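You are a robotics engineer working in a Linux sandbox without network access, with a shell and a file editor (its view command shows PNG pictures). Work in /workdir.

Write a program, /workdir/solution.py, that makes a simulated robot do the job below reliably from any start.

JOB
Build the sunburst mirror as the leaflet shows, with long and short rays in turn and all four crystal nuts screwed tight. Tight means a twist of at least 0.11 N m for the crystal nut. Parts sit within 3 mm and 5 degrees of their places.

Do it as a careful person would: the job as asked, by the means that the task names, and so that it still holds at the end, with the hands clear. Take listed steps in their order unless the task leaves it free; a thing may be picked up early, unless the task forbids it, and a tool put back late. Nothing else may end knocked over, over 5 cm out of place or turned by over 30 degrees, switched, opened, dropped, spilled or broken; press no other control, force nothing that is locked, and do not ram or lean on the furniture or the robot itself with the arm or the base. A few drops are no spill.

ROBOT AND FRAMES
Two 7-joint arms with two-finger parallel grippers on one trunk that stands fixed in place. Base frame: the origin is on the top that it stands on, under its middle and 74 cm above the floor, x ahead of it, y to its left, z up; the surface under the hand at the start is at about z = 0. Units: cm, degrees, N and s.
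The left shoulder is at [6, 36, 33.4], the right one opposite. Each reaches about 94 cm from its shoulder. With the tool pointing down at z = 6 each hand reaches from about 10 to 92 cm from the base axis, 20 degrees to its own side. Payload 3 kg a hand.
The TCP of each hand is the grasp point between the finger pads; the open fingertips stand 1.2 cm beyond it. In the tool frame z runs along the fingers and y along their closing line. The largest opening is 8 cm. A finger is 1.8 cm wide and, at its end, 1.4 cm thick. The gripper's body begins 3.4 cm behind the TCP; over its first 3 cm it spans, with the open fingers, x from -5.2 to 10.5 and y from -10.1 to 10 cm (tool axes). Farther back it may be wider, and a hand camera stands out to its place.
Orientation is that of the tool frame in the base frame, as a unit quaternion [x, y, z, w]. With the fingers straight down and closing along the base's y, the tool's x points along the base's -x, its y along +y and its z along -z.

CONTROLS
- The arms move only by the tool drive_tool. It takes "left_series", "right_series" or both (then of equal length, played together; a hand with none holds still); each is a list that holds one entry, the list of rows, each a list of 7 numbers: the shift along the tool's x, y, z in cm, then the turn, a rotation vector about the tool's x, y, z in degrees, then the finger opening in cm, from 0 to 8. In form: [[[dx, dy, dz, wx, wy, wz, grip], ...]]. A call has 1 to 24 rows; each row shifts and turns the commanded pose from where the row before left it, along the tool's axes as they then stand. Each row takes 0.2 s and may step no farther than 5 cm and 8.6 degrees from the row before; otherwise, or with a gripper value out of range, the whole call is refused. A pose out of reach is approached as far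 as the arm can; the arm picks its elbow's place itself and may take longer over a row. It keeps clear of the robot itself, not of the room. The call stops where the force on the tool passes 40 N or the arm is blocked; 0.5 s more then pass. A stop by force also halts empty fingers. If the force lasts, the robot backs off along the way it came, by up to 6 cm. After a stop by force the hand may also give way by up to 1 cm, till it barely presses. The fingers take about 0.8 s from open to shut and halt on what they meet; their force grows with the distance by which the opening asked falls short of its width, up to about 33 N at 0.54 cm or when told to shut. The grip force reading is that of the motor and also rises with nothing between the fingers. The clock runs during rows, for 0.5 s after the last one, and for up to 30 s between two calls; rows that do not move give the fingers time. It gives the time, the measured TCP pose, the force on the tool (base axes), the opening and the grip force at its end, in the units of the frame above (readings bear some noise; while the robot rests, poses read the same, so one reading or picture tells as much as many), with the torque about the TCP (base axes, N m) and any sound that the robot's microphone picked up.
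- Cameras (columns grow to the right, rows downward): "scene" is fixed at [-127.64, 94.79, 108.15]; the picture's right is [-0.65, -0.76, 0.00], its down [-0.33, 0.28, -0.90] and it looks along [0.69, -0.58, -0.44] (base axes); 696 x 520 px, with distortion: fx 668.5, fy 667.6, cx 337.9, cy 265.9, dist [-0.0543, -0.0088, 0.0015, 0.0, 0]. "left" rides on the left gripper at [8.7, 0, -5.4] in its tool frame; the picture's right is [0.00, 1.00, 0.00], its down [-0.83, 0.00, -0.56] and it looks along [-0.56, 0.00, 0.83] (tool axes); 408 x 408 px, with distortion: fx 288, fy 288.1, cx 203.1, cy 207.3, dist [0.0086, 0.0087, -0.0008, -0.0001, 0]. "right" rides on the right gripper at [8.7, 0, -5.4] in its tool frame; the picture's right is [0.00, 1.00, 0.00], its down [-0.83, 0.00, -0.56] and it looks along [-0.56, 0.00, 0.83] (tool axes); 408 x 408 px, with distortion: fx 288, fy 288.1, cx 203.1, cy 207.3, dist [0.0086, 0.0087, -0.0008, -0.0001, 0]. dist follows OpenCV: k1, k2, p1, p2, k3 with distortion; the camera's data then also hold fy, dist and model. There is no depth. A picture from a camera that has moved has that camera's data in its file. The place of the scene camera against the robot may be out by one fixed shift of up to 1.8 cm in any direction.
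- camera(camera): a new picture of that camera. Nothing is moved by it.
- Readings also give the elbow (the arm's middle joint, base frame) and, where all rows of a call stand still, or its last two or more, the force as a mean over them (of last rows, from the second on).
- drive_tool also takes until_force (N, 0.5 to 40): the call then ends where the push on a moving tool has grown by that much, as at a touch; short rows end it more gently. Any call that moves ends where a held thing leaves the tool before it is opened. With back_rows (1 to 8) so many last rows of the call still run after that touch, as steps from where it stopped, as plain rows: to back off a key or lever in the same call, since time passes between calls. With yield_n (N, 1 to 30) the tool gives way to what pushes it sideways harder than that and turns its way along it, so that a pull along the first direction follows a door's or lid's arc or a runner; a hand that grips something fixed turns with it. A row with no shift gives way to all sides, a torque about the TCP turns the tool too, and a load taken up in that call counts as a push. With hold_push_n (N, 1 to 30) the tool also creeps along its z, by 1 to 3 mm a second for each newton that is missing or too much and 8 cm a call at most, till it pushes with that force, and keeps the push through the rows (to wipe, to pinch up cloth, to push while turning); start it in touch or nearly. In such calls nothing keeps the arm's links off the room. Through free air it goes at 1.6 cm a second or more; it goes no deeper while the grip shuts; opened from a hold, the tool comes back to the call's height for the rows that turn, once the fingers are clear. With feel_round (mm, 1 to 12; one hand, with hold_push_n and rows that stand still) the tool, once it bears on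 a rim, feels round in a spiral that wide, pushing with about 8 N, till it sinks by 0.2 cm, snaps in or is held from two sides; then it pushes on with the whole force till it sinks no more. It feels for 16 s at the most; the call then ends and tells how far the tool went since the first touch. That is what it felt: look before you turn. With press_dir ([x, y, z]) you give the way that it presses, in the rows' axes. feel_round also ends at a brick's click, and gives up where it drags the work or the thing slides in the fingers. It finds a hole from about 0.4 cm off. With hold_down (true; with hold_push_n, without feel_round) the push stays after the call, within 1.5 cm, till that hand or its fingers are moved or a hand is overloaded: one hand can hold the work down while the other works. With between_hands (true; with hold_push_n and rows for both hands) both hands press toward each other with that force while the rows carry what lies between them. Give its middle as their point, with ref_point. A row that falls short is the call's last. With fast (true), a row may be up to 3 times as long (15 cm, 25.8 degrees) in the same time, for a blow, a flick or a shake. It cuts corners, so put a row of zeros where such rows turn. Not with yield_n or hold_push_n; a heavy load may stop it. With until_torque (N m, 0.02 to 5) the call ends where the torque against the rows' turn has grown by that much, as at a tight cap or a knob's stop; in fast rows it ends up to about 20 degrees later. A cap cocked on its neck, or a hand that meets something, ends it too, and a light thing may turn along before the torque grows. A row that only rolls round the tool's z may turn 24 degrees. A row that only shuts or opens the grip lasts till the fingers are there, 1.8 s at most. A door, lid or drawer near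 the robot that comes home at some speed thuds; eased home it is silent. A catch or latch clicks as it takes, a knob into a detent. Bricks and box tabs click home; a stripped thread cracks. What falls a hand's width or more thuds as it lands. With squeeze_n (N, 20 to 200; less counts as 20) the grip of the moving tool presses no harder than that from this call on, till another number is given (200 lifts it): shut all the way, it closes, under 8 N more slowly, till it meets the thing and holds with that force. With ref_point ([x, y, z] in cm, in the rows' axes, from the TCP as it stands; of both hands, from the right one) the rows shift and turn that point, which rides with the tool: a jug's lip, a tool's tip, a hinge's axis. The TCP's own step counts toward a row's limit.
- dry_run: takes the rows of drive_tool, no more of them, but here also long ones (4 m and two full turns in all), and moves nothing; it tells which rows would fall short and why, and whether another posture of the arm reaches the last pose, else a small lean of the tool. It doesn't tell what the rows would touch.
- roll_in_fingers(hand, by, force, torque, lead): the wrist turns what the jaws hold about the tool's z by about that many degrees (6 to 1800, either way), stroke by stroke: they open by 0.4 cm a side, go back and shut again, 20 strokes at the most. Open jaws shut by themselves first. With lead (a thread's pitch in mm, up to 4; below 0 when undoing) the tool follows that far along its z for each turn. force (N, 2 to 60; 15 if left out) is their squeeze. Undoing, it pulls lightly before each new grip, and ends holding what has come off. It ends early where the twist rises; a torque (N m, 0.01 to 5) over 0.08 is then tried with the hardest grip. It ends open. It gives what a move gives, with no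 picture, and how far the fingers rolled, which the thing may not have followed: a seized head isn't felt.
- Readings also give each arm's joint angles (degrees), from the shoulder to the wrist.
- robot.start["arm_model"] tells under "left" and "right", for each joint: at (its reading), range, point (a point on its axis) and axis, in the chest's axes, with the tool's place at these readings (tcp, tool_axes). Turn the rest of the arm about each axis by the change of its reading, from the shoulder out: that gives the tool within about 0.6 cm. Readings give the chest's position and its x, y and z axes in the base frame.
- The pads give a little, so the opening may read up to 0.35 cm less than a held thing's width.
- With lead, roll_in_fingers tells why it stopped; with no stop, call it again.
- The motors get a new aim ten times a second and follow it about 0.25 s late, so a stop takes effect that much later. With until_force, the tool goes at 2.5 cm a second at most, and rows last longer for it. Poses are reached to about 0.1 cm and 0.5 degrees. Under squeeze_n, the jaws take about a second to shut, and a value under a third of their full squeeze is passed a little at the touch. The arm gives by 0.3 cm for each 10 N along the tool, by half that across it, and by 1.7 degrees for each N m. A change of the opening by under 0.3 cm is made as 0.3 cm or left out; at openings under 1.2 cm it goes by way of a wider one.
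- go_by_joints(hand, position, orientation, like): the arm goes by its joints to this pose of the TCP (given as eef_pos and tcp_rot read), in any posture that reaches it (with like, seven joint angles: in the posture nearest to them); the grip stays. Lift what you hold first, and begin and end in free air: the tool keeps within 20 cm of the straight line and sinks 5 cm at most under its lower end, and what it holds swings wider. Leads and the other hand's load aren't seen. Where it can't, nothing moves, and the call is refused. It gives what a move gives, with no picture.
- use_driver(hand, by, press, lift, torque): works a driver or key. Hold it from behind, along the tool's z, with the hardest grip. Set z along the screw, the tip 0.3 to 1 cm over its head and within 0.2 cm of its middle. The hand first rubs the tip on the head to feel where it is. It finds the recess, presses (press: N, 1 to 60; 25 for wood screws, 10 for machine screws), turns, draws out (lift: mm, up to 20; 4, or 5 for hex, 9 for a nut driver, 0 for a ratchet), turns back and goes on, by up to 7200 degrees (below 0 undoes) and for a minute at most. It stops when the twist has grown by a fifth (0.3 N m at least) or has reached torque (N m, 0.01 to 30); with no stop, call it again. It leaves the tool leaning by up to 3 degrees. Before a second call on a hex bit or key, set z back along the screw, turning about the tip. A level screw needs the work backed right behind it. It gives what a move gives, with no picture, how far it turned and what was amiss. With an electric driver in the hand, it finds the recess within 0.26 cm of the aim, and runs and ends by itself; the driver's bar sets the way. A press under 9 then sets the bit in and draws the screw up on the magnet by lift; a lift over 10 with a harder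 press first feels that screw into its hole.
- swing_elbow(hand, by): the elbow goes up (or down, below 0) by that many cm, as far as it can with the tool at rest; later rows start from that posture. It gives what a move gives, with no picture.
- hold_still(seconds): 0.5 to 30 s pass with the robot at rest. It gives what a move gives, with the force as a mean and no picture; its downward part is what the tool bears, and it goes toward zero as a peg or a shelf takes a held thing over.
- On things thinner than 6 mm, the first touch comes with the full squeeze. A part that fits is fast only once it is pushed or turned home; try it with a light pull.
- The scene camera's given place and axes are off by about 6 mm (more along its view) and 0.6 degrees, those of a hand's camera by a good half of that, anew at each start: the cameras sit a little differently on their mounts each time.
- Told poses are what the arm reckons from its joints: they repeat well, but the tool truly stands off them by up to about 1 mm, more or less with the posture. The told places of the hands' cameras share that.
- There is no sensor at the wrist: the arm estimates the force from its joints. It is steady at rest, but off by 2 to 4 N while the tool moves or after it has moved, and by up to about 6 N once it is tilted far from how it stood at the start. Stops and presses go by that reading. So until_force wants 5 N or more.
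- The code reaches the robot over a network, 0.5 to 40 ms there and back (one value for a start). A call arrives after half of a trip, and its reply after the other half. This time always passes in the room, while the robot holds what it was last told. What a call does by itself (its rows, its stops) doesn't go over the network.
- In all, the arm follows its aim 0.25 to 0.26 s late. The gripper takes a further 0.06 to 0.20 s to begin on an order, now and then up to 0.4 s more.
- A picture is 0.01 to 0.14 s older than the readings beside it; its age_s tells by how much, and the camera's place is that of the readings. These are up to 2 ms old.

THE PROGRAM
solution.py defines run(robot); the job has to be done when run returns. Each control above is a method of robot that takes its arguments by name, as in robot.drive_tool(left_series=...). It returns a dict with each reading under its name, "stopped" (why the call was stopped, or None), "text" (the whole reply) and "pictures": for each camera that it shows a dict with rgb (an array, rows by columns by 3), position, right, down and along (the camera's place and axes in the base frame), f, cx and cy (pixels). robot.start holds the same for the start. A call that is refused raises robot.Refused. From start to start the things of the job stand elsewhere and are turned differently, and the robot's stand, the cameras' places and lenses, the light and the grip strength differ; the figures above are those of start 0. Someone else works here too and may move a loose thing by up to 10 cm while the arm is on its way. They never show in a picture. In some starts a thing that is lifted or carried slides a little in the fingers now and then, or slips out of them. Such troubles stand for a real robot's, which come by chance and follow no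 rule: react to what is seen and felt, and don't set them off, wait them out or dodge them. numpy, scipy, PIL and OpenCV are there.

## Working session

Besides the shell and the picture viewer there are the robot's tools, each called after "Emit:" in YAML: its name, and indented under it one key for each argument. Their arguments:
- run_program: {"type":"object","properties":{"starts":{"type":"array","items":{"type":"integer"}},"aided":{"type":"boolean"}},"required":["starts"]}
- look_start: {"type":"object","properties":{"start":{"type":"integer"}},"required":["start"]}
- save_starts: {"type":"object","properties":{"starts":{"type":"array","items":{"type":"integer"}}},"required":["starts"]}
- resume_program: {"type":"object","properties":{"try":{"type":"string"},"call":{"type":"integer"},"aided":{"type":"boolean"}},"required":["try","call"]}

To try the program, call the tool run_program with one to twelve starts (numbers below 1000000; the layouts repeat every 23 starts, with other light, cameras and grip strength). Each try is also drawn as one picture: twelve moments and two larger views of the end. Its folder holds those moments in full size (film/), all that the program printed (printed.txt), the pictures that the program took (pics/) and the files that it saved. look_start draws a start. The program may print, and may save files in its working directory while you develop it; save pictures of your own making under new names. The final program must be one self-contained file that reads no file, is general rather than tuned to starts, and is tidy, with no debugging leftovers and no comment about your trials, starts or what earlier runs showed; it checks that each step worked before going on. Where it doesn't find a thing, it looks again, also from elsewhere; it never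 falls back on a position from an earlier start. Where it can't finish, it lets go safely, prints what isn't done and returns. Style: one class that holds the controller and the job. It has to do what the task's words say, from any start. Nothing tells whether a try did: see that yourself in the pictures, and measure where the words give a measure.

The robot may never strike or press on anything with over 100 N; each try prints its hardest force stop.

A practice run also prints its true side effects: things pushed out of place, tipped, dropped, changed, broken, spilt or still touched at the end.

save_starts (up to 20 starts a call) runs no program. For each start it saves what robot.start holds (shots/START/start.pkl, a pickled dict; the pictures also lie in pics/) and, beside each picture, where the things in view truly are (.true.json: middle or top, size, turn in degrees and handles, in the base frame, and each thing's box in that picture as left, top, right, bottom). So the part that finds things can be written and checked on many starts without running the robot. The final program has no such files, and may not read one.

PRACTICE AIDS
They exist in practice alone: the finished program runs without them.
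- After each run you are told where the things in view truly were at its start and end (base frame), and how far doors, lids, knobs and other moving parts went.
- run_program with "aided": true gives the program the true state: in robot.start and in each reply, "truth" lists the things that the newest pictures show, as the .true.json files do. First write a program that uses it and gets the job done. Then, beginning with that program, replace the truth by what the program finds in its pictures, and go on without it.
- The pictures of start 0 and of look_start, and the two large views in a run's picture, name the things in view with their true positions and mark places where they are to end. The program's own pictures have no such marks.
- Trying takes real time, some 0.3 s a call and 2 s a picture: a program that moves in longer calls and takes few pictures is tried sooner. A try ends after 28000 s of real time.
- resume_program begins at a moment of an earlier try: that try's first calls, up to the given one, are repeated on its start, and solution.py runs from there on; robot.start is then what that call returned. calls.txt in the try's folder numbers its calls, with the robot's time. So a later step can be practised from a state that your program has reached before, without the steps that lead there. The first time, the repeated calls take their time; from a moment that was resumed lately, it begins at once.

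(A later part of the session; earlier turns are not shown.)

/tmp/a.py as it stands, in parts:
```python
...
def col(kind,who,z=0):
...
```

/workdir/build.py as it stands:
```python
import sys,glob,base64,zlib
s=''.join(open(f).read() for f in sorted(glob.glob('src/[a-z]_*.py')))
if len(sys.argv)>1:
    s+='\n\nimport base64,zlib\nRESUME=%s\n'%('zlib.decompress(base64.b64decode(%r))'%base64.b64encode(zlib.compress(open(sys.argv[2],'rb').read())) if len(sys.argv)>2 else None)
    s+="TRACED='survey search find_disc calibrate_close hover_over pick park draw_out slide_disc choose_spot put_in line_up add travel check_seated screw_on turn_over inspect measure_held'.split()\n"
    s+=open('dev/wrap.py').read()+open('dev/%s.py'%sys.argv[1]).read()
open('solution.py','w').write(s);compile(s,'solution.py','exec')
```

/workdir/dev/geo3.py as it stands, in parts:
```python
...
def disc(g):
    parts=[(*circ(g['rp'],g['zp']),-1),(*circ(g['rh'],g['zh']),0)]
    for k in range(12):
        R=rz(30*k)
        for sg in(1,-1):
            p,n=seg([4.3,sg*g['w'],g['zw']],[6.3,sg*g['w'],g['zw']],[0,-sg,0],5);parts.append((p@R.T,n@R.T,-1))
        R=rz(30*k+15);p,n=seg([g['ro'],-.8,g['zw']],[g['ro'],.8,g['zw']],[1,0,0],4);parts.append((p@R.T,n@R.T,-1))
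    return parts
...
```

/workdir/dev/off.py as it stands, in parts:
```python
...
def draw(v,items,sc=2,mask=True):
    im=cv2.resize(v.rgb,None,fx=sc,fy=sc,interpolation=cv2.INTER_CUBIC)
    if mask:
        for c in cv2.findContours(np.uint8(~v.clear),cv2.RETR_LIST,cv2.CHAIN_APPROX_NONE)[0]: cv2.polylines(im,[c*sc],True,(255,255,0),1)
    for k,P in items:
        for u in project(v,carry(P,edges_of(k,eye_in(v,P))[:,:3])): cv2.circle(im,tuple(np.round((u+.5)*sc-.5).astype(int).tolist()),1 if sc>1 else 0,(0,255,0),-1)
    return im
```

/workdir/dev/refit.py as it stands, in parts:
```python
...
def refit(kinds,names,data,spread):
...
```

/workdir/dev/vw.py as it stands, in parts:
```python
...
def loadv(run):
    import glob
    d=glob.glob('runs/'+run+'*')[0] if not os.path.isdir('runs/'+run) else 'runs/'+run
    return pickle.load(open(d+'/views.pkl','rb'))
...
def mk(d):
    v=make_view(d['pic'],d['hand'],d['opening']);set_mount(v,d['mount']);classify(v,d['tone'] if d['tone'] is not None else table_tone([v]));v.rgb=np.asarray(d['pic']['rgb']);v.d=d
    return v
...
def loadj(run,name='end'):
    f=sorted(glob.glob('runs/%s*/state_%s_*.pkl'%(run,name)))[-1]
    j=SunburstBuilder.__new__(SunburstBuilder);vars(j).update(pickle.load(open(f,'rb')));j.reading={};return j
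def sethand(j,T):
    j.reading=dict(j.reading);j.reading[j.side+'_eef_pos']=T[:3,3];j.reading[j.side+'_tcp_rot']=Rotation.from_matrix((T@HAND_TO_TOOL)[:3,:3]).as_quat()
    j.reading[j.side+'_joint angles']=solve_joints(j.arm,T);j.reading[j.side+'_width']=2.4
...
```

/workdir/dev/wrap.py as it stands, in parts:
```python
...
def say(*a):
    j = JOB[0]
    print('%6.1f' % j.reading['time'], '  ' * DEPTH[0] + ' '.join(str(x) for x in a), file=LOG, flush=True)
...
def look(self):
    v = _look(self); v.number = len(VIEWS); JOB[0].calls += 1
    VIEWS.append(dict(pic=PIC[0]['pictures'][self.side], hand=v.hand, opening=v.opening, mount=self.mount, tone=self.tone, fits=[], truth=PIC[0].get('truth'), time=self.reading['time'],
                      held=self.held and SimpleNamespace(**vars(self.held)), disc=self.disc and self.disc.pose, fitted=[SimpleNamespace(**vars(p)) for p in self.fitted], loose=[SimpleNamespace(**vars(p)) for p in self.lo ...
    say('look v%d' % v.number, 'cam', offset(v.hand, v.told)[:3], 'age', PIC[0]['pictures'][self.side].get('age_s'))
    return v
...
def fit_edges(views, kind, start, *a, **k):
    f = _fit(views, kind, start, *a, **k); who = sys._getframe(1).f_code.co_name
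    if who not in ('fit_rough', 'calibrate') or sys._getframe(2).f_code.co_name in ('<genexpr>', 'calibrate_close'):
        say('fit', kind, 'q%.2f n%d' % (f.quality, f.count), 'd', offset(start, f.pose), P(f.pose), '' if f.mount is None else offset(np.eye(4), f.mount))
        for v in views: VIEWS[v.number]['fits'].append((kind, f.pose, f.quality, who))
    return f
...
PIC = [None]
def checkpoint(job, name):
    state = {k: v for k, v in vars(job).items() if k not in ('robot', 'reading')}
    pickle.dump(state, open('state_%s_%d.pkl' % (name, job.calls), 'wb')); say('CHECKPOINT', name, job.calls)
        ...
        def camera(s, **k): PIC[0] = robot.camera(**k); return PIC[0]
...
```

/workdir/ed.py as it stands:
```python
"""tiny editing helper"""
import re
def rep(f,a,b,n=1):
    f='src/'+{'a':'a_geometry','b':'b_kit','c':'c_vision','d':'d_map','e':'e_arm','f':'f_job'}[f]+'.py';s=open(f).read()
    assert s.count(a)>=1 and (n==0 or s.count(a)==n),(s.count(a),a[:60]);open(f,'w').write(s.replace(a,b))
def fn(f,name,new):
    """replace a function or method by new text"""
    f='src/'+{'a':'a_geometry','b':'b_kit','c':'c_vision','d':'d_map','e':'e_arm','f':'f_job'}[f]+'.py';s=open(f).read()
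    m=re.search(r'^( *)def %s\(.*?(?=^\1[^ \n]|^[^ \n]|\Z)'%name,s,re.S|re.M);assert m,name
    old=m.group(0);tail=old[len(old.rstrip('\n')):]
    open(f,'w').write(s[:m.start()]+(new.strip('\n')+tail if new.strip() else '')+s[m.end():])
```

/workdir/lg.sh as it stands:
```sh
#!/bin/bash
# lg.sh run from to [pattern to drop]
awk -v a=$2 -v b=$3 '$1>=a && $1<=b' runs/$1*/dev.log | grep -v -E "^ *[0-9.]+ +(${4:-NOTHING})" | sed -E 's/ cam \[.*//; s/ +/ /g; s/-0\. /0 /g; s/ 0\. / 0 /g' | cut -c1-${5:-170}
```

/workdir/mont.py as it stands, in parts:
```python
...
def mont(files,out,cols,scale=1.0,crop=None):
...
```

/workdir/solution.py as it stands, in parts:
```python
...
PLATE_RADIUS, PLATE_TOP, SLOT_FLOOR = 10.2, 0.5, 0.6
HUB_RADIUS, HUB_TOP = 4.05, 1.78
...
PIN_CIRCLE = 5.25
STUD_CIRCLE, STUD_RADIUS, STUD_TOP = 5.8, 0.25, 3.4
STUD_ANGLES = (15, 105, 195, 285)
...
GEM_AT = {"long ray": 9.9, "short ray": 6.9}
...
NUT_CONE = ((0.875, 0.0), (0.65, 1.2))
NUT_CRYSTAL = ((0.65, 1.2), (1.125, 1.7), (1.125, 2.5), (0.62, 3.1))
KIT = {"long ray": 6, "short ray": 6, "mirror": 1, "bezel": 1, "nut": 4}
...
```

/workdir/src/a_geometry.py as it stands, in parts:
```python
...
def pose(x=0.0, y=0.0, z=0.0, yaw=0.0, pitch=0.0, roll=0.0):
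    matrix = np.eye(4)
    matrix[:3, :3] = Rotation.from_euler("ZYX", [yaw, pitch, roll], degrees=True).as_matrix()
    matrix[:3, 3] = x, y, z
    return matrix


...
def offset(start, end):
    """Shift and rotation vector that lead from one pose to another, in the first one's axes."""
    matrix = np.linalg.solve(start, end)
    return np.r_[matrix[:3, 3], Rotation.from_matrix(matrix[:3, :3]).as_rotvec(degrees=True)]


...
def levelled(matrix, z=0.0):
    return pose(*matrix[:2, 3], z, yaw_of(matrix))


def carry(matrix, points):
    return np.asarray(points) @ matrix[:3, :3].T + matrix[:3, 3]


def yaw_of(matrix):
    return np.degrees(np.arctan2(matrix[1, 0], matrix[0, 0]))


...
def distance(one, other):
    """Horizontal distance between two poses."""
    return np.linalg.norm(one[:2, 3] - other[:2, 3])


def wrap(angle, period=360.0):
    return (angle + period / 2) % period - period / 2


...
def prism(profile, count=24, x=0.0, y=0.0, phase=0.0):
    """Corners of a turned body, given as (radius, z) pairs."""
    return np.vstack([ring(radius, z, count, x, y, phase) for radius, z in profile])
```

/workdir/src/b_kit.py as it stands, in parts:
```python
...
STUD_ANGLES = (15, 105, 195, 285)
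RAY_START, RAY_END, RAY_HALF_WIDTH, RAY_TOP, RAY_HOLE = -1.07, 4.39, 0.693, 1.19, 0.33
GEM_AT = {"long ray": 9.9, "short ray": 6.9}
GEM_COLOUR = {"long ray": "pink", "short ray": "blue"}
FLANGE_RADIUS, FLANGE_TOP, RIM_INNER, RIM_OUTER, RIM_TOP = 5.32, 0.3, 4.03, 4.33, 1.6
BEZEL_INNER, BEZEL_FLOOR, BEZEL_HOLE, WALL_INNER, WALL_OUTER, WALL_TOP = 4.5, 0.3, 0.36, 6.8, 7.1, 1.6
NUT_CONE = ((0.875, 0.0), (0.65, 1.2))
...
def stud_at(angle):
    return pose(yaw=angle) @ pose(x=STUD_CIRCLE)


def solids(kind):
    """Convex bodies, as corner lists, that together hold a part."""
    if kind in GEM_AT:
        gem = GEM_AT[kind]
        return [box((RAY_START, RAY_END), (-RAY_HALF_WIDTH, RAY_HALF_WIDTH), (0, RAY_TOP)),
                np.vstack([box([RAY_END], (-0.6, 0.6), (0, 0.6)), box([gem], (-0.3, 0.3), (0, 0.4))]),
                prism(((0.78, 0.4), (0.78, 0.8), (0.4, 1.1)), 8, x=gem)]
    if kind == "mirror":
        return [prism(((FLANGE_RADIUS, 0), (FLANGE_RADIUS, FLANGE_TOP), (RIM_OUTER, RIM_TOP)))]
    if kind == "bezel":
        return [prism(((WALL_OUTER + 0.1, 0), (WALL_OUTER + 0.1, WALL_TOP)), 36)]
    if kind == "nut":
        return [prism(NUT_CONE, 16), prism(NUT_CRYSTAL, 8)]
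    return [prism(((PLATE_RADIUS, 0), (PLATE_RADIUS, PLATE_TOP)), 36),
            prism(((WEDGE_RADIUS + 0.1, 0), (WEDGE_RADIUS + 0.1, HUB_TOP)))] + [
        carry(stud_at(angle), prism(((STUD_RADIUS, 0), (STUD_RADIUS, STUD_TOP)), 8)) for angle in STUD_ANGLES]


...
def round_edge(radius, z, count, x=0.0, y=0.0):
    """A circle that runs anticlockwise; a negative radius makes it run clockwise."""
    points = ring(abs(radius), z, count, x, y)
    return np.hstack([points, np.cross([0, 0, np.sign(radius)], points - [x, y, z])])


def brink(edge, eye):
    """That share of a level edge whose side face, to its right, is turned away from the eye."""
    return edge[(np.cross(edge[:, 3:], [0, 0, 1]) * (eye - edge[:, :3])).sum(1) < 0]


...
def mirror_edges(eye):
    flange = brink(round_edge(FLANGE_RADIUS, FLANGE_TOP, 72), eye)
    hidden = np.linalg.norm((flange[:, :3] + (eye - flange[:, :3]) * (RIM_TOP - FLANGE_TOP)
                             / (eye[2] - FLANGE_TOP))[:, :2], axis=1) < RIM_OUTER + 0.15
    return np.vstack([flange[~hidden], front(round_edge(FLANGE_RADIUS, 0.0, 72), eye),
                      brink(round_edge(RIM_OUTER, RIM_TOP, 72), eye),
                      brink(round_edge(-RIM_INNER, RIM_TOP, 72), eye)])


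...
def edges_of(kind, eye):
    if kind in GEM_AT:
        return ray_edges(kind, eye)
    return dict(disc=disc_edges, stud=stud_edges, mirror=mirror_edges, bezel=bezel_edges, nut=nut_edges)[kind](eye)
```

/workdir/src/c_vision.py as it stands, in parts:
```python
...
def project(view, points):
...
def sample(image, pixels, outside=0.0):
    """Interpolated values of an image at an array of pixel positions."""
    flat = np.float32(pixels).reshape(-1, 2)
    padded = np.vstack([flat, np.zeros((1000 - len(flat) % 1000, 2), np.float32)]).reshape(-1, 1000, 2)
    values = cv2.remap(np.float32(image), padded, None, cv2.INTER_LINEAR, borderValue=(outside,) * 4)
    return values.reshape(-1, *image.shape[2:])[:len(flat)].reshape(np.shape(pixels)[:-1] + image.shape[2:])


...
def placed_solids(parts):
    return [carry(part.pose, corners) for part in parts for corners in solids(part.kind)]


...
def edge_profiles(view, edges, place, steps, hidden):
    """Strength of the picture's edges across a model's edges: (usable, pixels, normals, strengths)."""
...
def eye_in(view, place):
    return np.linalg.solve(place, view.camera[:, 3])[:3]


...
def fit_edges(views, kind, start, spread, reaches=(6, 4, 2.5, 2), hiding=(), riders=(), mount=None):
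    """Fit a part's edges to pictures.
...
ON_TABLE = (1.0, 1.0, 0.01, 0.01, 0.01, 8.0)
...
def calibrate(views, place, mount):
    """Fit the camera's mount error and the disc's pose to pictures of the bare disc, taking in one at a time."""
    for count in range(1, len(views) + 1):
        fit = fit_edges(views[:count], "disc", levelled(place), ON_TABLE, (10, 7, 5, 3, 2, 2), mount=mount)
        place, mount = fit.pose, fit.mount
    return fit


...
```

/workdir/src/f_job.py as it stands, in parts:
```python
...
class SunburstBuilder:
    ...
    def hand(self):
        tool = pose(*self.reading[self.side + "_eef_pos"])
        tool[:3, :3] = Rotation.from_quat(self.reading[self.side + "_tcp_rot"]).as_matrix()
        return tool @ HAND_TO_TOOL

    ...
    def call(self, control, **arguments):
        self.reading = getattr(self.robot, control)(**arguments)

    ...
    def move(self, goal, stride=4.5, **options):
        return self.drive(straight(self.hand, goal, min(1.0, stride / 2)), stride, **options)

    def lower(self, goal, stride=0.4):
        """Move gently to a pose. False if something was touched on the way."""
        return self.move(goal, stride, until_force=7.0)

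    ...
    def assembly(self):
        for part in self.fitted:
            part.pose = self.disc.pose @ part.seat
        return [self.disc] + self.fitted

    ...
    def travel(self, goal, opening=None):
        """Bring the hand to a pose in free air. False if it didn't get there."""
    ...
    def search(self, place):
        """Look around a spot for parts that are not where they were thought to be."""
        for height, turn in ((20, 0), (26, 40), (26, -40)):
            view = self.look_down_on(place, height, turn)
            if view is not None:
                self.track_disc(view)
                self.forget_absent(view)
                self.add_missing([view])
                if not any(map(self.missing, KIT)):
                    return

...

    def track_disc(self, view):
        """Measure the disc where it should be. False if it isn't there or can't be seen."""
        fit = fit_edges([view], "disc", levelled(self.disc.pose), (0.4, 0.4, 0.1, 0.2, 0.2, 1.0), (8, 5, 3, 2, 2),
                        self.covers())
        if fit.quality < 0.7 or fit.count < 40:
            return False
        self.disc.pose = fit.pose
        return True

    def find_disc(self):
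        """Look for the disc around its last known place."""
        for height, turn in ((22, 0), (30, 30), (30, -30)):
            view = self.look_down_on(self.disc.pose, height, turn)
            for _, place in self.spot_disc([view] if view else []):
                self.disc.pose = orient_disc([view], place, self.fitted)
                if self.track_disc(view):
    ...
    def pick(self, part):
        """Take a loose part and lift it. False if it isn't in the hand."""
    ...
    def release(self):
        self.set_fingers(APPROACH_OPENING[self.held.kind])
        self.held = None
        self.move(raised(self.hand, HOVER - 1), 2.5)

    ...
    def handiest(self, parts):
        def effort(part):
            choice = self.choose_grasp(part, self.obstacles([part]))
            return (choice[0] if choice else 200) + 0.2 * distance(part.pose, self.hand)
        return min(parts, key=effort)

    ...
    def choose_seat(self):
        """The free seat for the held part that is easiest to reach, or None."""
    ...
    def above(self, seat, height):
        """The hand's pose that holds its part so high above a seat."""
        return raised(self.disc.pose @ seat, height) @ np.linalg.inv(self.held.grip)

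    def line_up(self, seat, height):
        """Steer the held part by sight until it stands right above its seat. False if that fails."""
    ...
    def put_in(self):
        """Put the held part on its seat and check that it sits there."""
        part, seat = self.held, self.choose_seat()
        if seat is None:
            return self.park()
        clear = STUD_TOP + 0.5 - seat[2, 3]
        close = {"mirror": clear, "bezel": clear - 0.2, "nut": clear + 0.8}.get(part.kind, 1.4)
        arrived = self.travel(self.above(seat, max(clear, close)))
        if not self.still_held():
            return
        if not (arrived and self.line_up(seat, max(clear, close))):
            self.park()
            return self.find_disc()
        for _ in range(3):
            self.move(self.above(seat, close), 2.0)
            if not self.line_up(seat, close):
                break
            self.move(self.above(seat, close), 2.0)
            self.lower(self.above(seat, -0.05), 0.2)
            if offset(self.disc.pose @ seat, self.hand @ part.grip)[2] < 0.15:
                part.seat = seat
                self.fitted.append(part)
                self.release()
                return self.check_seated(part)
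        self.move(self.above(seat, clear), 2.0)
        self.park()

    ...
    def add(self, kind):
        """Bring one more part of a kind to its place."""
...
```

```bash
cd /workdir && export OMP_NUM_THREADS=1 OPENBLAS_NUM_THREADS=1 && python - <<'EOF'
s=open('/tmp/a.py').read().split('for kind in GEM_AT:')[0]
s+='''
FLANGE_RADIUS,FLANGE_TOP,RIM_INNER,RIM_OUTER,RIM_TOP=5.33,.3,4.05,4.35,1.55
H=col('mirror',('measure_held',));D=col('mirror',('fit_rough',))
refit(0,['FLANGE_RADIUS','FLANGE_TOP','RIM_INNER','RIM_OUTER','RIM_TOP'],H+D,(1,1,.03,.5,.5,8))
ims=[]
for k,v,p in [D[0],D[-1],H[0],H[-1]]:
    f=fit_edges([v],k,p,(1,1,.03,.5,.5,8),(3,2));im=draw(v,[(k,f.pose)],5,False);u=project(v,carry(f.pose,[0,0,0])+(v.camera[:3,3]-f.pose[:3,3])*[1,1,0]*4.6/distance(v.camera,f.pose))*5
    x,y=np.clip(u-[300,200],0,2040-600).astype(int);ims.append(im[y:y+400,x:x+600]);print(k,f.quality,f.count,offset(p,f.pose))
mont(ims,'v/a.png',2,1)
'''
open('/tmp/b.py','w').write(s)
EOF
python /tmp/b.py | tail -5
```

```text
72 FLANGE_RADIUS 5.467 FLANGE_TOP 0.080 RIM_INNER 4.147 RIM_OUTER 4.400 RIM_TOP 1.409 rms 0.31 q 0.71
mirror 0.9464285714285714 112 [ 0.13 -0.05  0.   -0.07  0.05 -0.13]
mirror 0.9565217391304348 115 [ 0.11  0.09 -0.   -0.1   0.18  4.58]
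mirror 0.4523809523809524 42 [ 0.04 -0.05  0.01 -0.03 -0.05 -0.06]
mirror 0.5333333333333333 45 [ 0.11 -0.   -0.   -0.1   0.13  0.05]
```

View /workdir/v/a.png

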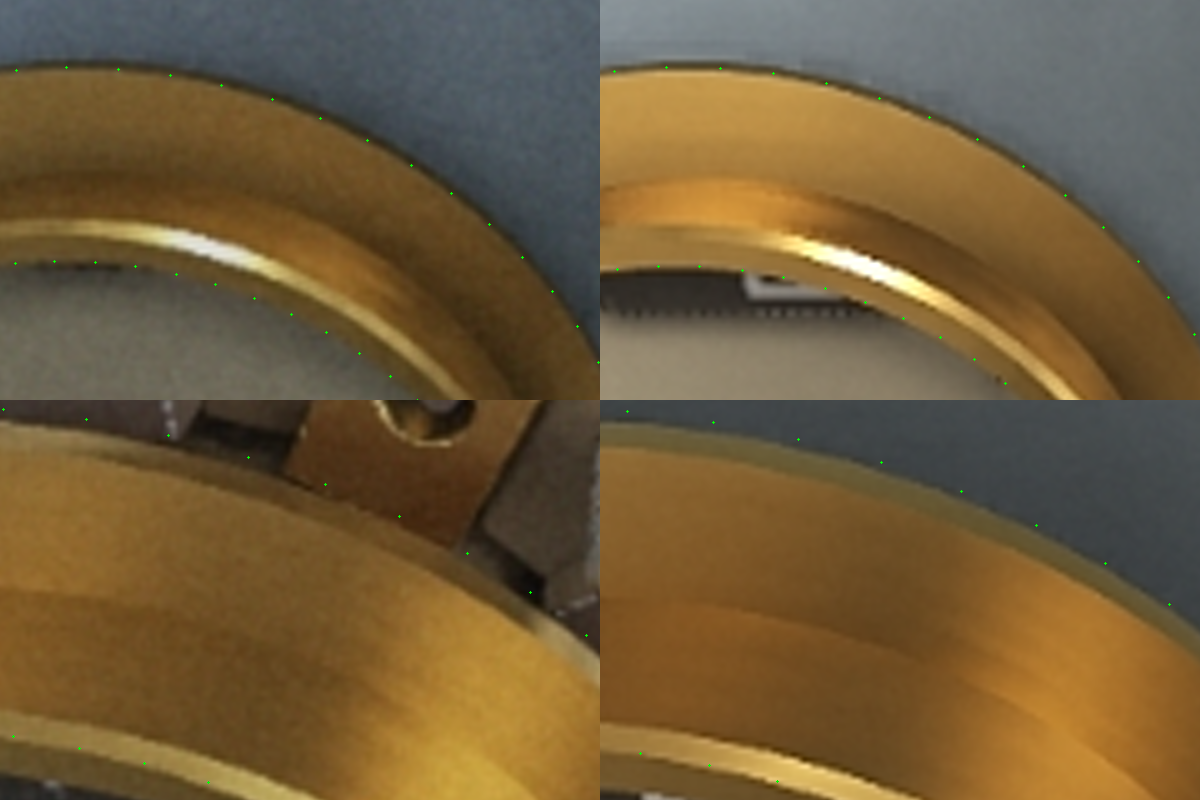

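```bash
cd /workdir && export OMP_NUM_THREADS=1 OPENBLAS_NUM_THREADS=1 && cat > /tmp/e.py <<'EOF'
import sys;sys.path.insert(0,'.')
from ed import *
rep('b','-1.07, 4.39, 0.693, 1.19, 0.33','-1.09, 4.39, 0.7, 1.2, 0.335')
rep('b','4.5, 0.3, 0.36, 6.8, 7.1, 1.6','4.55, 0.4, 0.35, 6.8, 7.12, 1.58')
rep('b','flange = brink(round_edge(FLANGE_RADIUS, FLANGE_TOP, 72), eye)','flange = round_edge(FLANGE_RADIUS, FLANGE_TOP, 72)')
EOF
python /tmp/e.py; sed -i 's/=5.33,.3,4.05,4.35,1.55/=5.3,.33,4.05,4.35,1.55/' /tmp/b.py; python - <<'EOF'
s=open('/tmp/b.py').read()
s=s.replace("refit(0,['FLANGE_RADIUS','FLANGE_TOP','RIM_INNER','RIM_OUTER','RIM_TOP'],H+D","refit(0,['FLANGE_RADIUS','FLANGE_TOP','RIM_INNER','RIM_OUTER','RIM_TOP'],H,(1,1,.03,.5,.5,8));D=col('mirror',('fit_rough',));refit(0,['FLANGE_RADIUS','FLANGE_TOP','RIM_INNER','RIM_OUTER','RIM_TOP'],H+D")
open('/tmp/b.py','w').write(s)
EOF
python /tmp/b.py | tail -6
```

```text
46 FLANGE_RADIUS 5.365 FLANGE_TOP 0.318 RIM_INNER 4.142 RIM_OUTER 4.497 RIM_TOP 1.467 rms 0.43 q 0.86
72 FLANGE_RADIUS 5.380 FLANGE_TOP 0.278 RIM_INNER 4.279 RIM_OUTER 4.388 RIM_TOP 1.542 rms 0.36 q 0.73
mirror 0.9172932330827067 133 [ 0.02 -0.02  0.01 -0.11 -0.16 -0.35]
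mirror 0.8759124087591241 137 [ 0.02  0.01 -0.    0.02  0.02 -3.65]
mirror 0.7 60 [-0.05  0.02 -0.    0.05 -0.06  0.02]
mirror 0.65625 64 [-0.   -0.04  0.    0.04 -0.17 -0.  ]
```

```bash
cd /workdir && export OMP_NUM_THREADS=1 OPENBLAS_NUM_THREADS=1 && python - <<'EOF'
s=open('/tmp/b.py').read().split('FLANGE_RADIUS,FLANGE_TOP,RIM_INNER')[0]
s+='''
from scipy.optimize import minimize
FLANGE_RADIUS,FLANGE_TOP,RIM_INNER,RIM_OUTER,RIM_TOP=5.3,.3,4.1,4.38,1.52
H=col('mirror',('measure_held',));D=col('mirror',('fit_rough',));print(len(H),len(D))
names=['FLANGE_RADIUS','FLANGE_TOP','RIM_INNER','RIM_OUTER','RIM_TOP'];S=H[::5]+D[::3]
gr=np.array([(x,y,0) for x in np.arange(-.21,.22,.03) for y in np.arange(-.21,.22,.03)])
def score(x,show=False):
    globals().update(zip(names,x));tot=[]
    for k,v,p in S:
        E=edges_of(k,eye_in(v,p));us,px,nr,_=edge_profiles(v,E,p,np.zeros(1),None)
        U=project(v,carry(p,E[us,:3])[None]+gr[:,None]);st=np.linalg.norm(sample(v.image,U+.7*nr[us])-sample(v.image,U-.7*nr[us]),axis=-1)
        sc=np.sqrt(st).mean(1);tot.append(sc.max())
        if show: print(gr[sc.argmax(),:2],end='')
    return -np.mean(tot)
for x0 in([5.3,.3,4.1,4.38,1.52],[5.25,.4,4.05,4.35,1.6],[5.35,.25,4.15,4.4,1.45]):
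    r=minimize(score,x0,method='Nelder-Mead',options=dict(initial_simplex=np.vstack([x0,x0+np.eye(5)*.06]),maxfev=110));print(r.x.round(3).tolist(),r.fun)
'''
open('/tmp/c.py','w').write(s)
EOF
python /tmp/c.py | tail -4
```

```text
46 26
[5.391, 0.273, 4.038, 4.379, 1.554] -6.182886123657227
[5.376, 0.306, 4.074, 4.307, 1.65] -6.333679676055908
[5.378, 0.302, 4.064, 4.318, 1.632] -6.33047342300415
```

```bash
cd /workdir && export OMP_NUM_THREADS=1 OPENBLAS_NUM_THREADS=1 && cat > /tmp/e.py <<'EOF'
import sys;sys.path.insert(0,'.')
from ed import *
rep('b','5.32, 0.3, 4.03, 4.33, 1.6','5.37, 0.3, 4.07, 4.32, 1.62')
rep('b','''    if kind == "nut":
        return [prism(NUT_CONE, 16), prism(NUT_CRYSTAL, 8)]
''','''    if kind == "nut":
        return [prism(NUT_CONE, 16), prism(NUT_CRYSTAL, 8)]
''')
fn('f','covers','''
    def in_front(self, *kinds):
        """Bodies of the held part and of the fitted ones of some kinds."""
        if self.held:
            self.held.pose = self.hand @ self.held.grip
        return placed_solids([part for part in self.assembly() if part.kind in kinds] + [self.held] * bool(self.held))
''')
fn('f','track_disc','''
    def track_disc(self, view):
        """Measure the disc where it should be. False if it isn't there or can't be seen."""
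        studs = placed_solids([self.disc])[2:]
        riders = [("stud", [stud_at(angle) for angle in STUD_ANGLES], self.in_front("mirror", "nut"))]
        if any(part and part.kind == "mirror" for part in self.fitted + [self.held]):
            riders += [(kind, [part.seat for part in self.fitted if part.kind == kind],
                        self.in_front("mirror", "bezel", "nut") + studs) for kind in GEM_AT]
        fit = fit_edges([view], "disc", levelled(self.disc.pose), (0.3, 0.3, 0.06, 0.1, 0.1, 1.0), (7, 4, 3, 2, 2),
                        self.in_front(*KIT) + studs, riders)
        if fit.quality < 0.6 or fit.count < 40:
            return False
        self.disc.pose = fit.pose
        return True
''')
fn('f','check_seated','''
    def is_seated(self, view, part):
        """Whether a picture shows a part on its seat."""
        hub = carry(self.disc.pose, prism(((HUB_RADIUS, 0), (HUB_RADIUS, HUB_TOP))))
        fit = fit_edges([view], part.kind, self.disc.pose @ part.seat, (0.3, 0.3, 0.03, 0.2, 0.2, 3), (7, 4, 2.5, 2),
                        [hub] if part.kind in GEM_AT else ())
        return fit.quality > 0.55 and distance(fit.pose, self.disc.pose @ part.seat) < 0.27

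    def check_seated(self, part):
        view = self.look()
        return self.track_disc(view) and self.is_seated(view, part)
''')
EOF
python /tmp/e.py; python - <<'EOF'
s=open('dev/wrap.py').read()
s=s.replace("if who not in ('fit_rough', 'calibrate') or sys._getframe(2).f_code.co_name in ('<genexpr>', 'calibrate_close'):","if who not in ('fit_rough', 'calibrate') or sys._getframe(2).f_code.co_name in ('<genexpr>', 'calibrate_close') and (who == 'calibrate' or a[0] is ON_TABLE):")
s=s.replace("'cam', offset(v.hand, v.told)[:3], 'age', PIC[0]['pictures'][self.side].get('age_s')","")
open('dev/wrap.py','w').write(s)
EOF
cat > dev/m3.py <<'EOF'
def main(j):
    j.add('mirror');checkpoint(j,'mirror');j.add('bezel');checkpoint(j,'bezel')
EOF
cat > /tmp/a.py <<'EOF'
__name__='x';exec(open('dev/vw.py').read())
for run in('011_start0','011_start4'):
    V=loadv(run);C=[d for d in V[13:] if any(f[3]=='calibrate' for f in d['fits'])][-5:]
    f=calibrate([mk(d) for d in C],C[-1]['fits'][-1][1],V[-1]['mount']);j=loadj(run,'short');j.mount=f.mount
    j.fitted=[SimpleNamespace(kind=p.kind,pose=p.pose,seat=pose(yaw=yaw_of(p.seat))@pose(PIN_CIRCLE,0,PLATE_TOP)) for p in j.fitted]
    st={k:v for k,v in vars(j).items() if k!='reading'};pickle.dump(st,open('v/st_%s.pkl'%run,'wb'));R=[]
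    for d in V:
        if len(d['fitted'])==12 and any(f[0]=='disc' and f[3]=='track_disc' for f in d['fits']):
            d['mount']=j.mount;v=mk(d);j.held=d['held'];sethand(j,d['hand']);j.disc.pose=d['disc'];ok=j.track_disc(v);R.append((ok,bool(j.held),*j.disc.pose[:3,3],yaw_of(j.disc.pose)))
    print(np.array(R[:9]))
EOF
python /tmp/a.py
```

```text
[[ 1.    0.   29.21 -3.91  0.   73.67]
 [ 1.    1.   29.16 -3.91  0.04 73.72]
 [ 1.    0.   29.21 -3.9  -0.   73.87]
 [ 1.    1.   29.2  -3.95  0.   73.41]
 [ 1.    0.   29.22 -3.92  0.   73.7 ]
 [ 1.    1.   29.17 -3.9   0.03 73.76]
 [ 1.    0.   29.19 -3.9  -0.   74.09]
 [ 1.    1.   29.18 -3.92  0.05 73.76]
 [ 1.    0.   29.21 -3.93  0.   73.6 ]]
[[ 1.    0.   47.15 -2.12  0.03 42.01]
 [ 0.    0.   47.17 -2.15  0.01 41.83]
 [ 1.    1.   47.26 -2.32 -0.01 42.27]
 [ 1.    0.   47.23 -2.31 -0.02 42.3 ]
 [ 1.    0.   47.26 -2.29 -0.02 41.96]
 [ 1.    1.   47.28 -2.29 -0.01 42.17]
 [ 1.    0.   47.27 -2.29 -0.01 41.38]
 [ 1.    1.   47.29 -2.29 -0.02 42.21]
 [ 1.    0.   47.25 -2.29 -0.01 41.59]]
```

```bash
cd /workdir && sed -n '377,380p' runs/011_start0/calls.txt | cut -c1-100; python build.py m3 v/st_011_start0.pkl
```

```text
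377 539.4 s drive_tool
378 539.4 s camera
379 545.0 s drive_tool
380 549.7 s drive_tool
```

Emit:
resume_program:
  try: "011_start0"
  call: 378

```text
start 0: the program ran to its end; ended at 596 s after 36 calls; force stops 0; side effects: none; picture: runs/012_start0/film.png
truly, at the start (base frame, cm): backing disc middle [28.7, -44.5, 1.7], turned -92.0 degrees; long gold ray middle [17.9, -26.0, 0.6], turned 106.0 degrees; short silver ray middle [23.9, -16.4, 0.6], turned 81.0 degrees; long gold ray middle [28.1, -17.4, 0.6], turned 94.0 degrees; short silver ray middle [33.3, -22.8, 0.6], turned 91.0 degrees; long gold ray middle [37.6, -18.9, 0.6], turned 88.0 degrees; short silver ray middle [43.0, -30.3, 0.6], turned 97.0 degrees; long gold ray middle [15.0, -58.8, 0.6], turned -95.0 degrees; short silver ray middle [20.9, -62.8, 0.6], turned -85.0 degrees; long gold ray middle [26.7, -65.4, 0.6], turned -93.0 degrees; short silver ray middle [30.4, -62.4, 0.6], turned -86.0 degrees; long gold ray middle [36.4, -68.5, 0.6], turned -97.0 degrees; short silver ray middle [41.5, -66.5, 0.6], turned -84.0 degrees; gold-rimmed mirror middle [36.7, -85.5, 0.8], turned -112.0 degrees; copper bezel middle [27.0, 0.4, 0.8], turned -57.0 degrees; crystal nut middle [28.8, -74.8, 1.6], turned -54.0 degrees
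truly, at the end (base frame, cm): backing disc middle [29.2, -3.9, 1.7], turned -106.0 degrees; long gold ray middle [19.4, -6.3, 1.2], turned -167.0 degrees; short silver ray middle [27.1, 4.5, 1.2], turned 104.0 degrees; long gold ray middle [32.0, 5.9, 1.2], turned 74.0 degrees; short silver ray middle [35.5, 2.1, 1.2], turned 44.0 degrees; long gold ray middle [39.0, -1.4, 1.2], turned 14.0 degrees; short silver ray middle [22.9, -9.8, 1.2], turned -136.0 degrees; long gold ray middle [26.4, -13.6, 1.2], turned -106.0 degrees; short silver ray middle [37.5, -6.3, 1.2], turned -16.0 degrees; long gold ray middle [36.2, -11.2, 1.2], turned -46.0 degrees; short silver ray middle [31.2, -12.3, 1.2], turned -76.0 degrees; long gold ray middle [22.2, 3.4, 1.2], turned 134.0 degrees; short silver ray middle [20.9, -1.5, 1.2], turned 164.0 degrees; gold-rimmed mirror middle [29.1, -3.9, 2.7], turned -66.0 degrees; copper bezel middle [29.2, -4.0, 3.0], turned -16.0 degrees; crystal nut middle [28.8, -74.8, 1.6], turned -54.0 degrees
t 595.6 fitted 14 cpu 2
```

```bash
cd /workdir && export OMP_NUM_THREADS=1 OPENBLAS_NUM_THREADS=1 && ./lg.sh 012_start0 555 1000 "travel|measure_held|hover_over|<hover|<measure|line_up" 150; python dev/vw.py 012_start0 2 3 6 7
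```

```text
 555.0 .385 drive 3 (36.85,-81.31,5.85 y-1.3 t0.3) w0.40 F [0.4, 0.6, 0.5] T -0.18 q [ 29 -19 126 -69] 
 555.0 put_in
 560.6 .386 drive 24 (25.80,-2.21,6.48 y43.6 t0.2) w0.40 F [1.3, -1.0, -0.3] T 0.04 q [ 11 16 156 26] 
 561.5 .387 drive 2 (26.58,-0.84,5.76 y43.6 t0.2) w0.40 F [1.1, 0.5, 0.1] T 0.05 q [ 14 14 153 28] 
 561.5 look v1
 561.5 fit mirror q0.97 n60 d [ 0.06 0.03 0.01 -0.05 0.04 0 ] (29.49,-3.83,3.86 y43.6 t0.3) 
 561.5 fit disc q0.81 n296 d [ 0.01 0.02 0.06 -0.02 -0.04 0.13] (29.19,-3.89,0.06 y73.8 t0.0) 
 562.5 .389 drive 2 (26.24,-0.94,5.96 y43.5 t0.5) w0.40 F [1.8, 1.4, -0.9] T 0.05 q [ 14 15 154 27] 
 562.5 look v2
 562.5 fit mirror q0.95 n59 d [ 0.02 0 0.01 0.03 -0.16 0 ] (29.16,-3.90,4.02 y43.5 t0.5) 
 562.5 fit disc q0.82 n275 d [0 0 0.05 -0.02 -0.03 0 ] (29.19,-3.90,0.05 y73.8 t0.0) 
 563.5 .391 drive 2 (26.24,-0.92,5.92 y44.0 t0.2) w0.40 F [1.6, 0.8, -1.1] T 0.06 q [ 14 15 154 27] 
 563.5 look v3
 563.5 fit mirror q0.97 n61 d [-0.03 -0.03 0.02 0.01 0.02 0 ] (29.19,-3.91,4.04 y44.1 t0.1) 
 563.5 fit disc q0.74 n278 d [-0.04 -0.01 0.05 -0.01 -0.02 -0.12] (29.19,-3.94,0.05 y73.7 t0.0) 
 564.6 .393 drive 2 (26.33,-0.99,6.04 y43.7 t0.1) w0.40 F [2.0, 1.3, -1.0] T 0.05 q [ 14 15 154 27] 
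 567.7 .394 drive 13 (26.19,-0.88,3.79 y43.7 t0.1) w0.40 F [2.1, 0.5, 0.8] T 0.22 q [ 18 11 153 30] 
 568.8 .395 drive 2 (26.19,-0.88,3.79 y43.7 t0.1) w1.40 F [2.4, 0.5, 0.9] T 0.22 q [ 18 11 153 30] 
 570.1 .396 drive 4 (26.22,-0.88,8.84 y43.7 t0.1) w1.40 F [1.2, 0.6, 1.3] T 0.03 q [ 8 20 155 23] 
 570.1 check_seated mirror(29.19,-3.91,4.04 y44.1 t0.1)
 570.1 look v4
 570.1 fit disc q0.83 n344 d [ 0.04 0.02 0.02 0.03 0 0.26] (29.18,-3.90,0.02 y74.0 t0.0) 
 570.1 fit mirror q0.86 n132 d [-0.08 0.08 -0.03 0.03 0.03 0.07] (29.07,-3.90,1.92 y44.0 t0.1) 
 570.1 <check_seated True cpu0
 570.1 <put_in True cpu1
 570.1 CHECKPOINT mirror 397
 570.1 add bezel
 570.1 pick bezel(51.70,-80.07,0.00 y-68.0 t0.0)
 575.6 .398 drive 24 (44.82,-79.13,7.95 y-98.0 t0.2) w1.40 F [1.3, 2.0, 0.8] T 0.03 q [ 32 -25 119 34] 
 576.3 .399 drive 1 (44.84,-79.05,7.95 y-98.0 t0.3) w1.40 F [1.5, 1.9, 0.6] T 0.04 q [ 32 -25 120 34] 
 576.3 look v5
 576.3 fit bezel q0.48 n233 d [ 0.05 -0.04 0 0 0 0.33] (51.94,-80.57,0.00 y17.8 t0.0) 
 576.3 fit bezel q0.93 n235 d [0 0 0.01 0 0 -0.14] (51.79,-80.10,0.02 y-68.1 t0.0) 
 577.4 .401 drive 2 (44.83,-79.16,4.20 y-98.0 t0.5) w1.40 F [1.6, 0.3, 0.3] T -0.07 q [ 37 -23 118 32] 
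 579.2 .402 drive 7 (44.91,-79.11,1.95 y-98.2 t0.0) w1.40 F [1.0, 0.9, 3.0] T 0.0 q [ 39 -21 117 31] 
 580.6 .403 drive 2 (44.91,-79.12,1.95 y-98.2 t0.0) w0.40 F [0.9, 0.8, 2.8] T 0.0 q [ 39 -21 117 31] 
 581.9 .404 drive 4 (44.93,-79.08,5.97 y-98.2 t0.2) w0.38 F [1.2, 0.6, -1.2] T 0.15 q [ 34 -24 119 33] 
 581.9 put_in
 587.4 .405 drive 24 (35.43,-15.45,15.85 y29.8 t0.3) w0.38 F [0.7, -0.4, 0.0] T -0.14 q [-13 -7 164 8] 
 588.9 .406 drive 5 (34.00,-8.96,5.83 y44.1 t0.6) w0.38 F [-0.7, 0.1, 1.3] T -0.01 q [ 12 -5 157 -2] 
 588.9 look v6
 588.9 fit bezel q0.89 n106 d [ 0.08 0 0.02 -0.09 -0.31 -0.76] (29.20,-3.89,3.84 y73.3 t0.7) 
 588.9 fit disc q0.89 n110 d [-0.01 0 0.02 -0.02 0 -0.09] (29.18,-3.91,0.02 y73.9 t0.0) 
 589.9 .408 drive 2 (34.05,-8.89,5.73 y44.5 t0.1) w0.38 F [-0.1, 0.0, 0.7] T 0.0 q [ 12 -4 157 -3] 
 589.9 look v7
 589.9 fit bezel q0.92 n106 d [0 0.01 0.01 -0.03 0.02 -0.13] (29.18,-3.85,3.81 y73.6 t0.4) 
 589.9 fit disc q0.83 n109 d [ 0 0.01 0.03 -0.02 0 -0.02] (29.17,-3.90,0.03 y73.9 t0.0) 
 590.9 .410 drive 2 (34.06,-8.90,5.71 y44.5 t0.6) w0.38 F [-0.5, 0.1, 1.6] T 0.0 q [ 12 -3 156 -4] 
 593.2 .411 drive 9 (34.12,-8.95,4.15 y44.9 t0.4) w0.40 F [0.1, 1.4, 0.5] T -0.06 q [ 16 -3 156 -4] 
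 594.4 .412 drive 2 (34.09,-8.99,4.14 y44.9 t0.4) w1.48 F [0.2, 1.6, 1.0] T -0.06 q [ 16 -3 156 -4] 
 595.6 .413 drive 4 (34.08,-8.99,9.14 y44.9 t0.4) w1.48 F [0.8, -0.5, -0.1] T 0.01 q [ 5 -5 158 -2] 
 595.6 check_seated bezel(29.18,-3.85,3.81 y73.6 t0.4)
 595.6 look v8
 595.6 fit disc q0.89 n152 d [-0.01 -0.02 0 -0.01 -0.01 0.02] (29.18,-3.92,-0.00 y73.9 t0.0) 
 595.6 fit bezel q0.74 n210 d [-0.11 -0.04 -0.01 0.02 0.07 -0.05] (29.19,-4.04,2.21 y73.8 t0.1) 
 595.6 <check_seated True cpu0
 595.6 <put_in True cpu0
 595.6 CHECKPOINT bezel 414
 595.6 CHECKPOINT end 414
```

View /workdir/v/a.png

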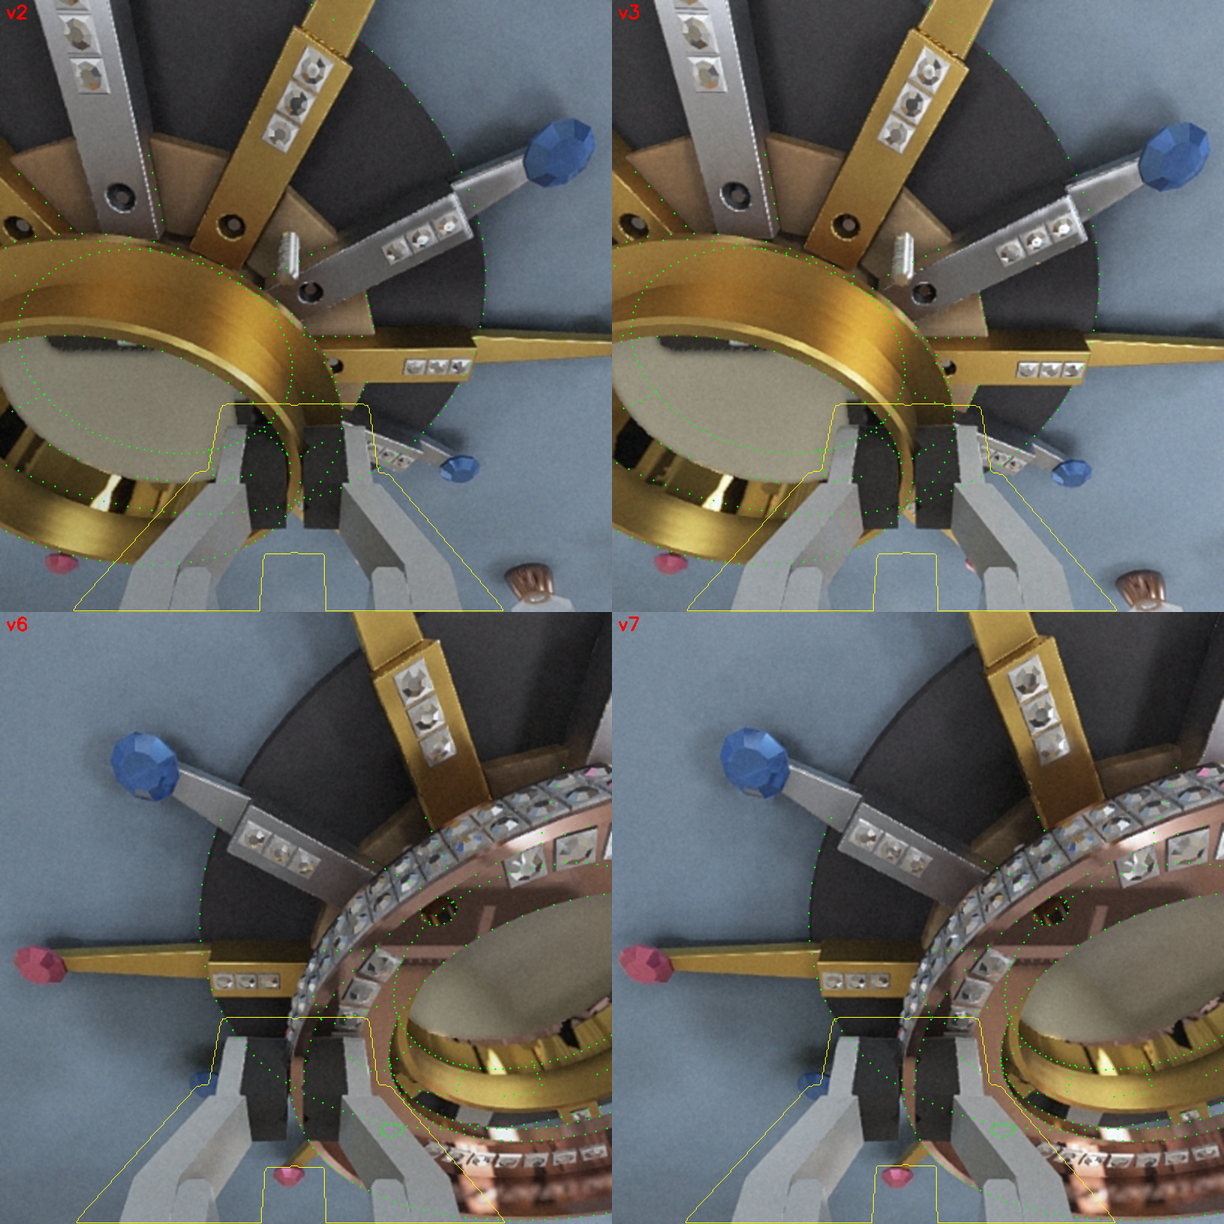

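```bash
cd /workdir && tail -2 runs/012_start0/calls.txt; cat > dev/m4.py <<'EOF'
def main(j):
    for lead,first in ((0.8,360),(1.0,1800)):
        nut=j.handiest([p for p in j.loose if p.kind=='nut'])
        assert j.pick(nut)
        seat=j.choose_seat();h=STUD_TOP+1.0-seat[2,3]
        j.travel(j.above(seat,h));j.line_up(seat,h);j.move(j.above(seat,h-.6),2);j.line_up(seat,h-.6);j.move(j.above(seat,h-.6),2)
        j.lower(j.above(seat,-.05),.15);say('miss',offset(j.disc.pose@seat,j.hand@nut.grip));j.look()
        for k in range(5):
            j.call('roll_in_fingers',hand=j.side,by=first,force=15,torque=.15,lead=lead);t=j.reading['text'];j.look()
            say('miss',offset(j.disc.pose@seat,j.hand@nut.grip))
            if 'twist' in t or 'torque' in t.split('\n')[0]: break
        j.opening=j.width;nut.seat=seat;j.fitted.append(nut);j.release();j.check_seated(nut)
EOF
python build.py m4 runs/012_start0/state_bezel_414.pkl
```

```text
413 595.6 s drive_tool
414 595.6 s camera
```

Emit:
resume_program:
  try: "012_start0"
  call: 414

```text
start 0: the program ran to its end; ended at 944 s after 52 calls; force stops 0; side effects: none; picture: runs/013_start0/film.png
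truly, at the start (base frame, cm): backing disc middle [28.7, -44.5, 1.7], turned -92.0 degrees; long gold ray middle [17.9, -26.0, 0.6], turned 106.0 degrees; short silver ray middle [23.9, -16.4, 0.6], turned 81.0 degrees; long gold ray middle [28.1, -17.4, 0.6], turned 94.0 degrees; short silver ray middle [33.3, -22.8, 0.6], turned 91.0 degrees; long gold ray middle [37.6, -18.9, 0.6], turned 88.0 degrees; short silver ray middle [43.0, -30.3, 0.6], turned 97.0 degrees; long gold ray middle [15.0, -58.8, 0.6], turned -95.0 degrees; short silver ray middle [20.9, -62.8, 0.6], turned -85.0 degrees; long gold ray middle [26.7, -65.4, 0.6], turned -93.0 degrees; short silver ray middle [30.4, -62.4, 0.6], turned -86.0 degrees; long gold ray middle [36.4, -68.5, 0.6], turned -97.0 degrees; short silver ray middle [41.5, -66.5, 0.6], turned -84.0 degrees; gold-rimmed mirror middle [36.7, -85.5, 0.8], turned -112.0 degrees; copper bezel middle [27.0, 0.4, 0.8], turned -57.0 degrees; crystal nut middle [28.8, -74.8, 1.6], turned -54.0 degrees
truly, at the end (base frame, cm): backing disc middle [29.2, -4.0, 1.7], turned -106.0 degrees; long gold ray middle [19.4, -6.4, 1.2], turned -167.0 degrees; short silver ray middle [27.1, 4.5, 1.2], turned 104.0 degrees; long gold ray middle [32.0, 5.8, 1.2], turned 74.0 degrees; short silver ray middle [35.5, 2.0, 1.2], turned 44.0 degrees; long gold ray middle [39.0, -1.5, 1.2], turned 14.0 degrees; short silver ray middle [22.9, -9.9, 1.2], turned -137.0 degrees; long gold ray middle [26.4, -13.6, 1.2], turned -106.0 degrees; short silver ray middle [37.5, -6.4, 1.2], turned -16.0 degrees; long gold ray middle [36.2, -11.2, 1.2], turned -46.0 degrees; short silver ray middle [31.2, -12.4, 1.2], turned -76.0 degrees; long gold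 ray middle [22.2, 3.3, 1.2], turned 134.0 degrees; short silver ray middle [20.9, -1.6, 1.2], turned 164.0 degrees; gold-rimmed mirror middle [29.0, -4.0, 2.7], turned -66.0 degrees; copper bezel middle [29.1, -4.1, 3.0], turned -16.0 degrees; crystal nut middle [23.5, -3.8, 4.1], turned 41.0 degrees
t 943.8 fitted 16 cpu 3
```

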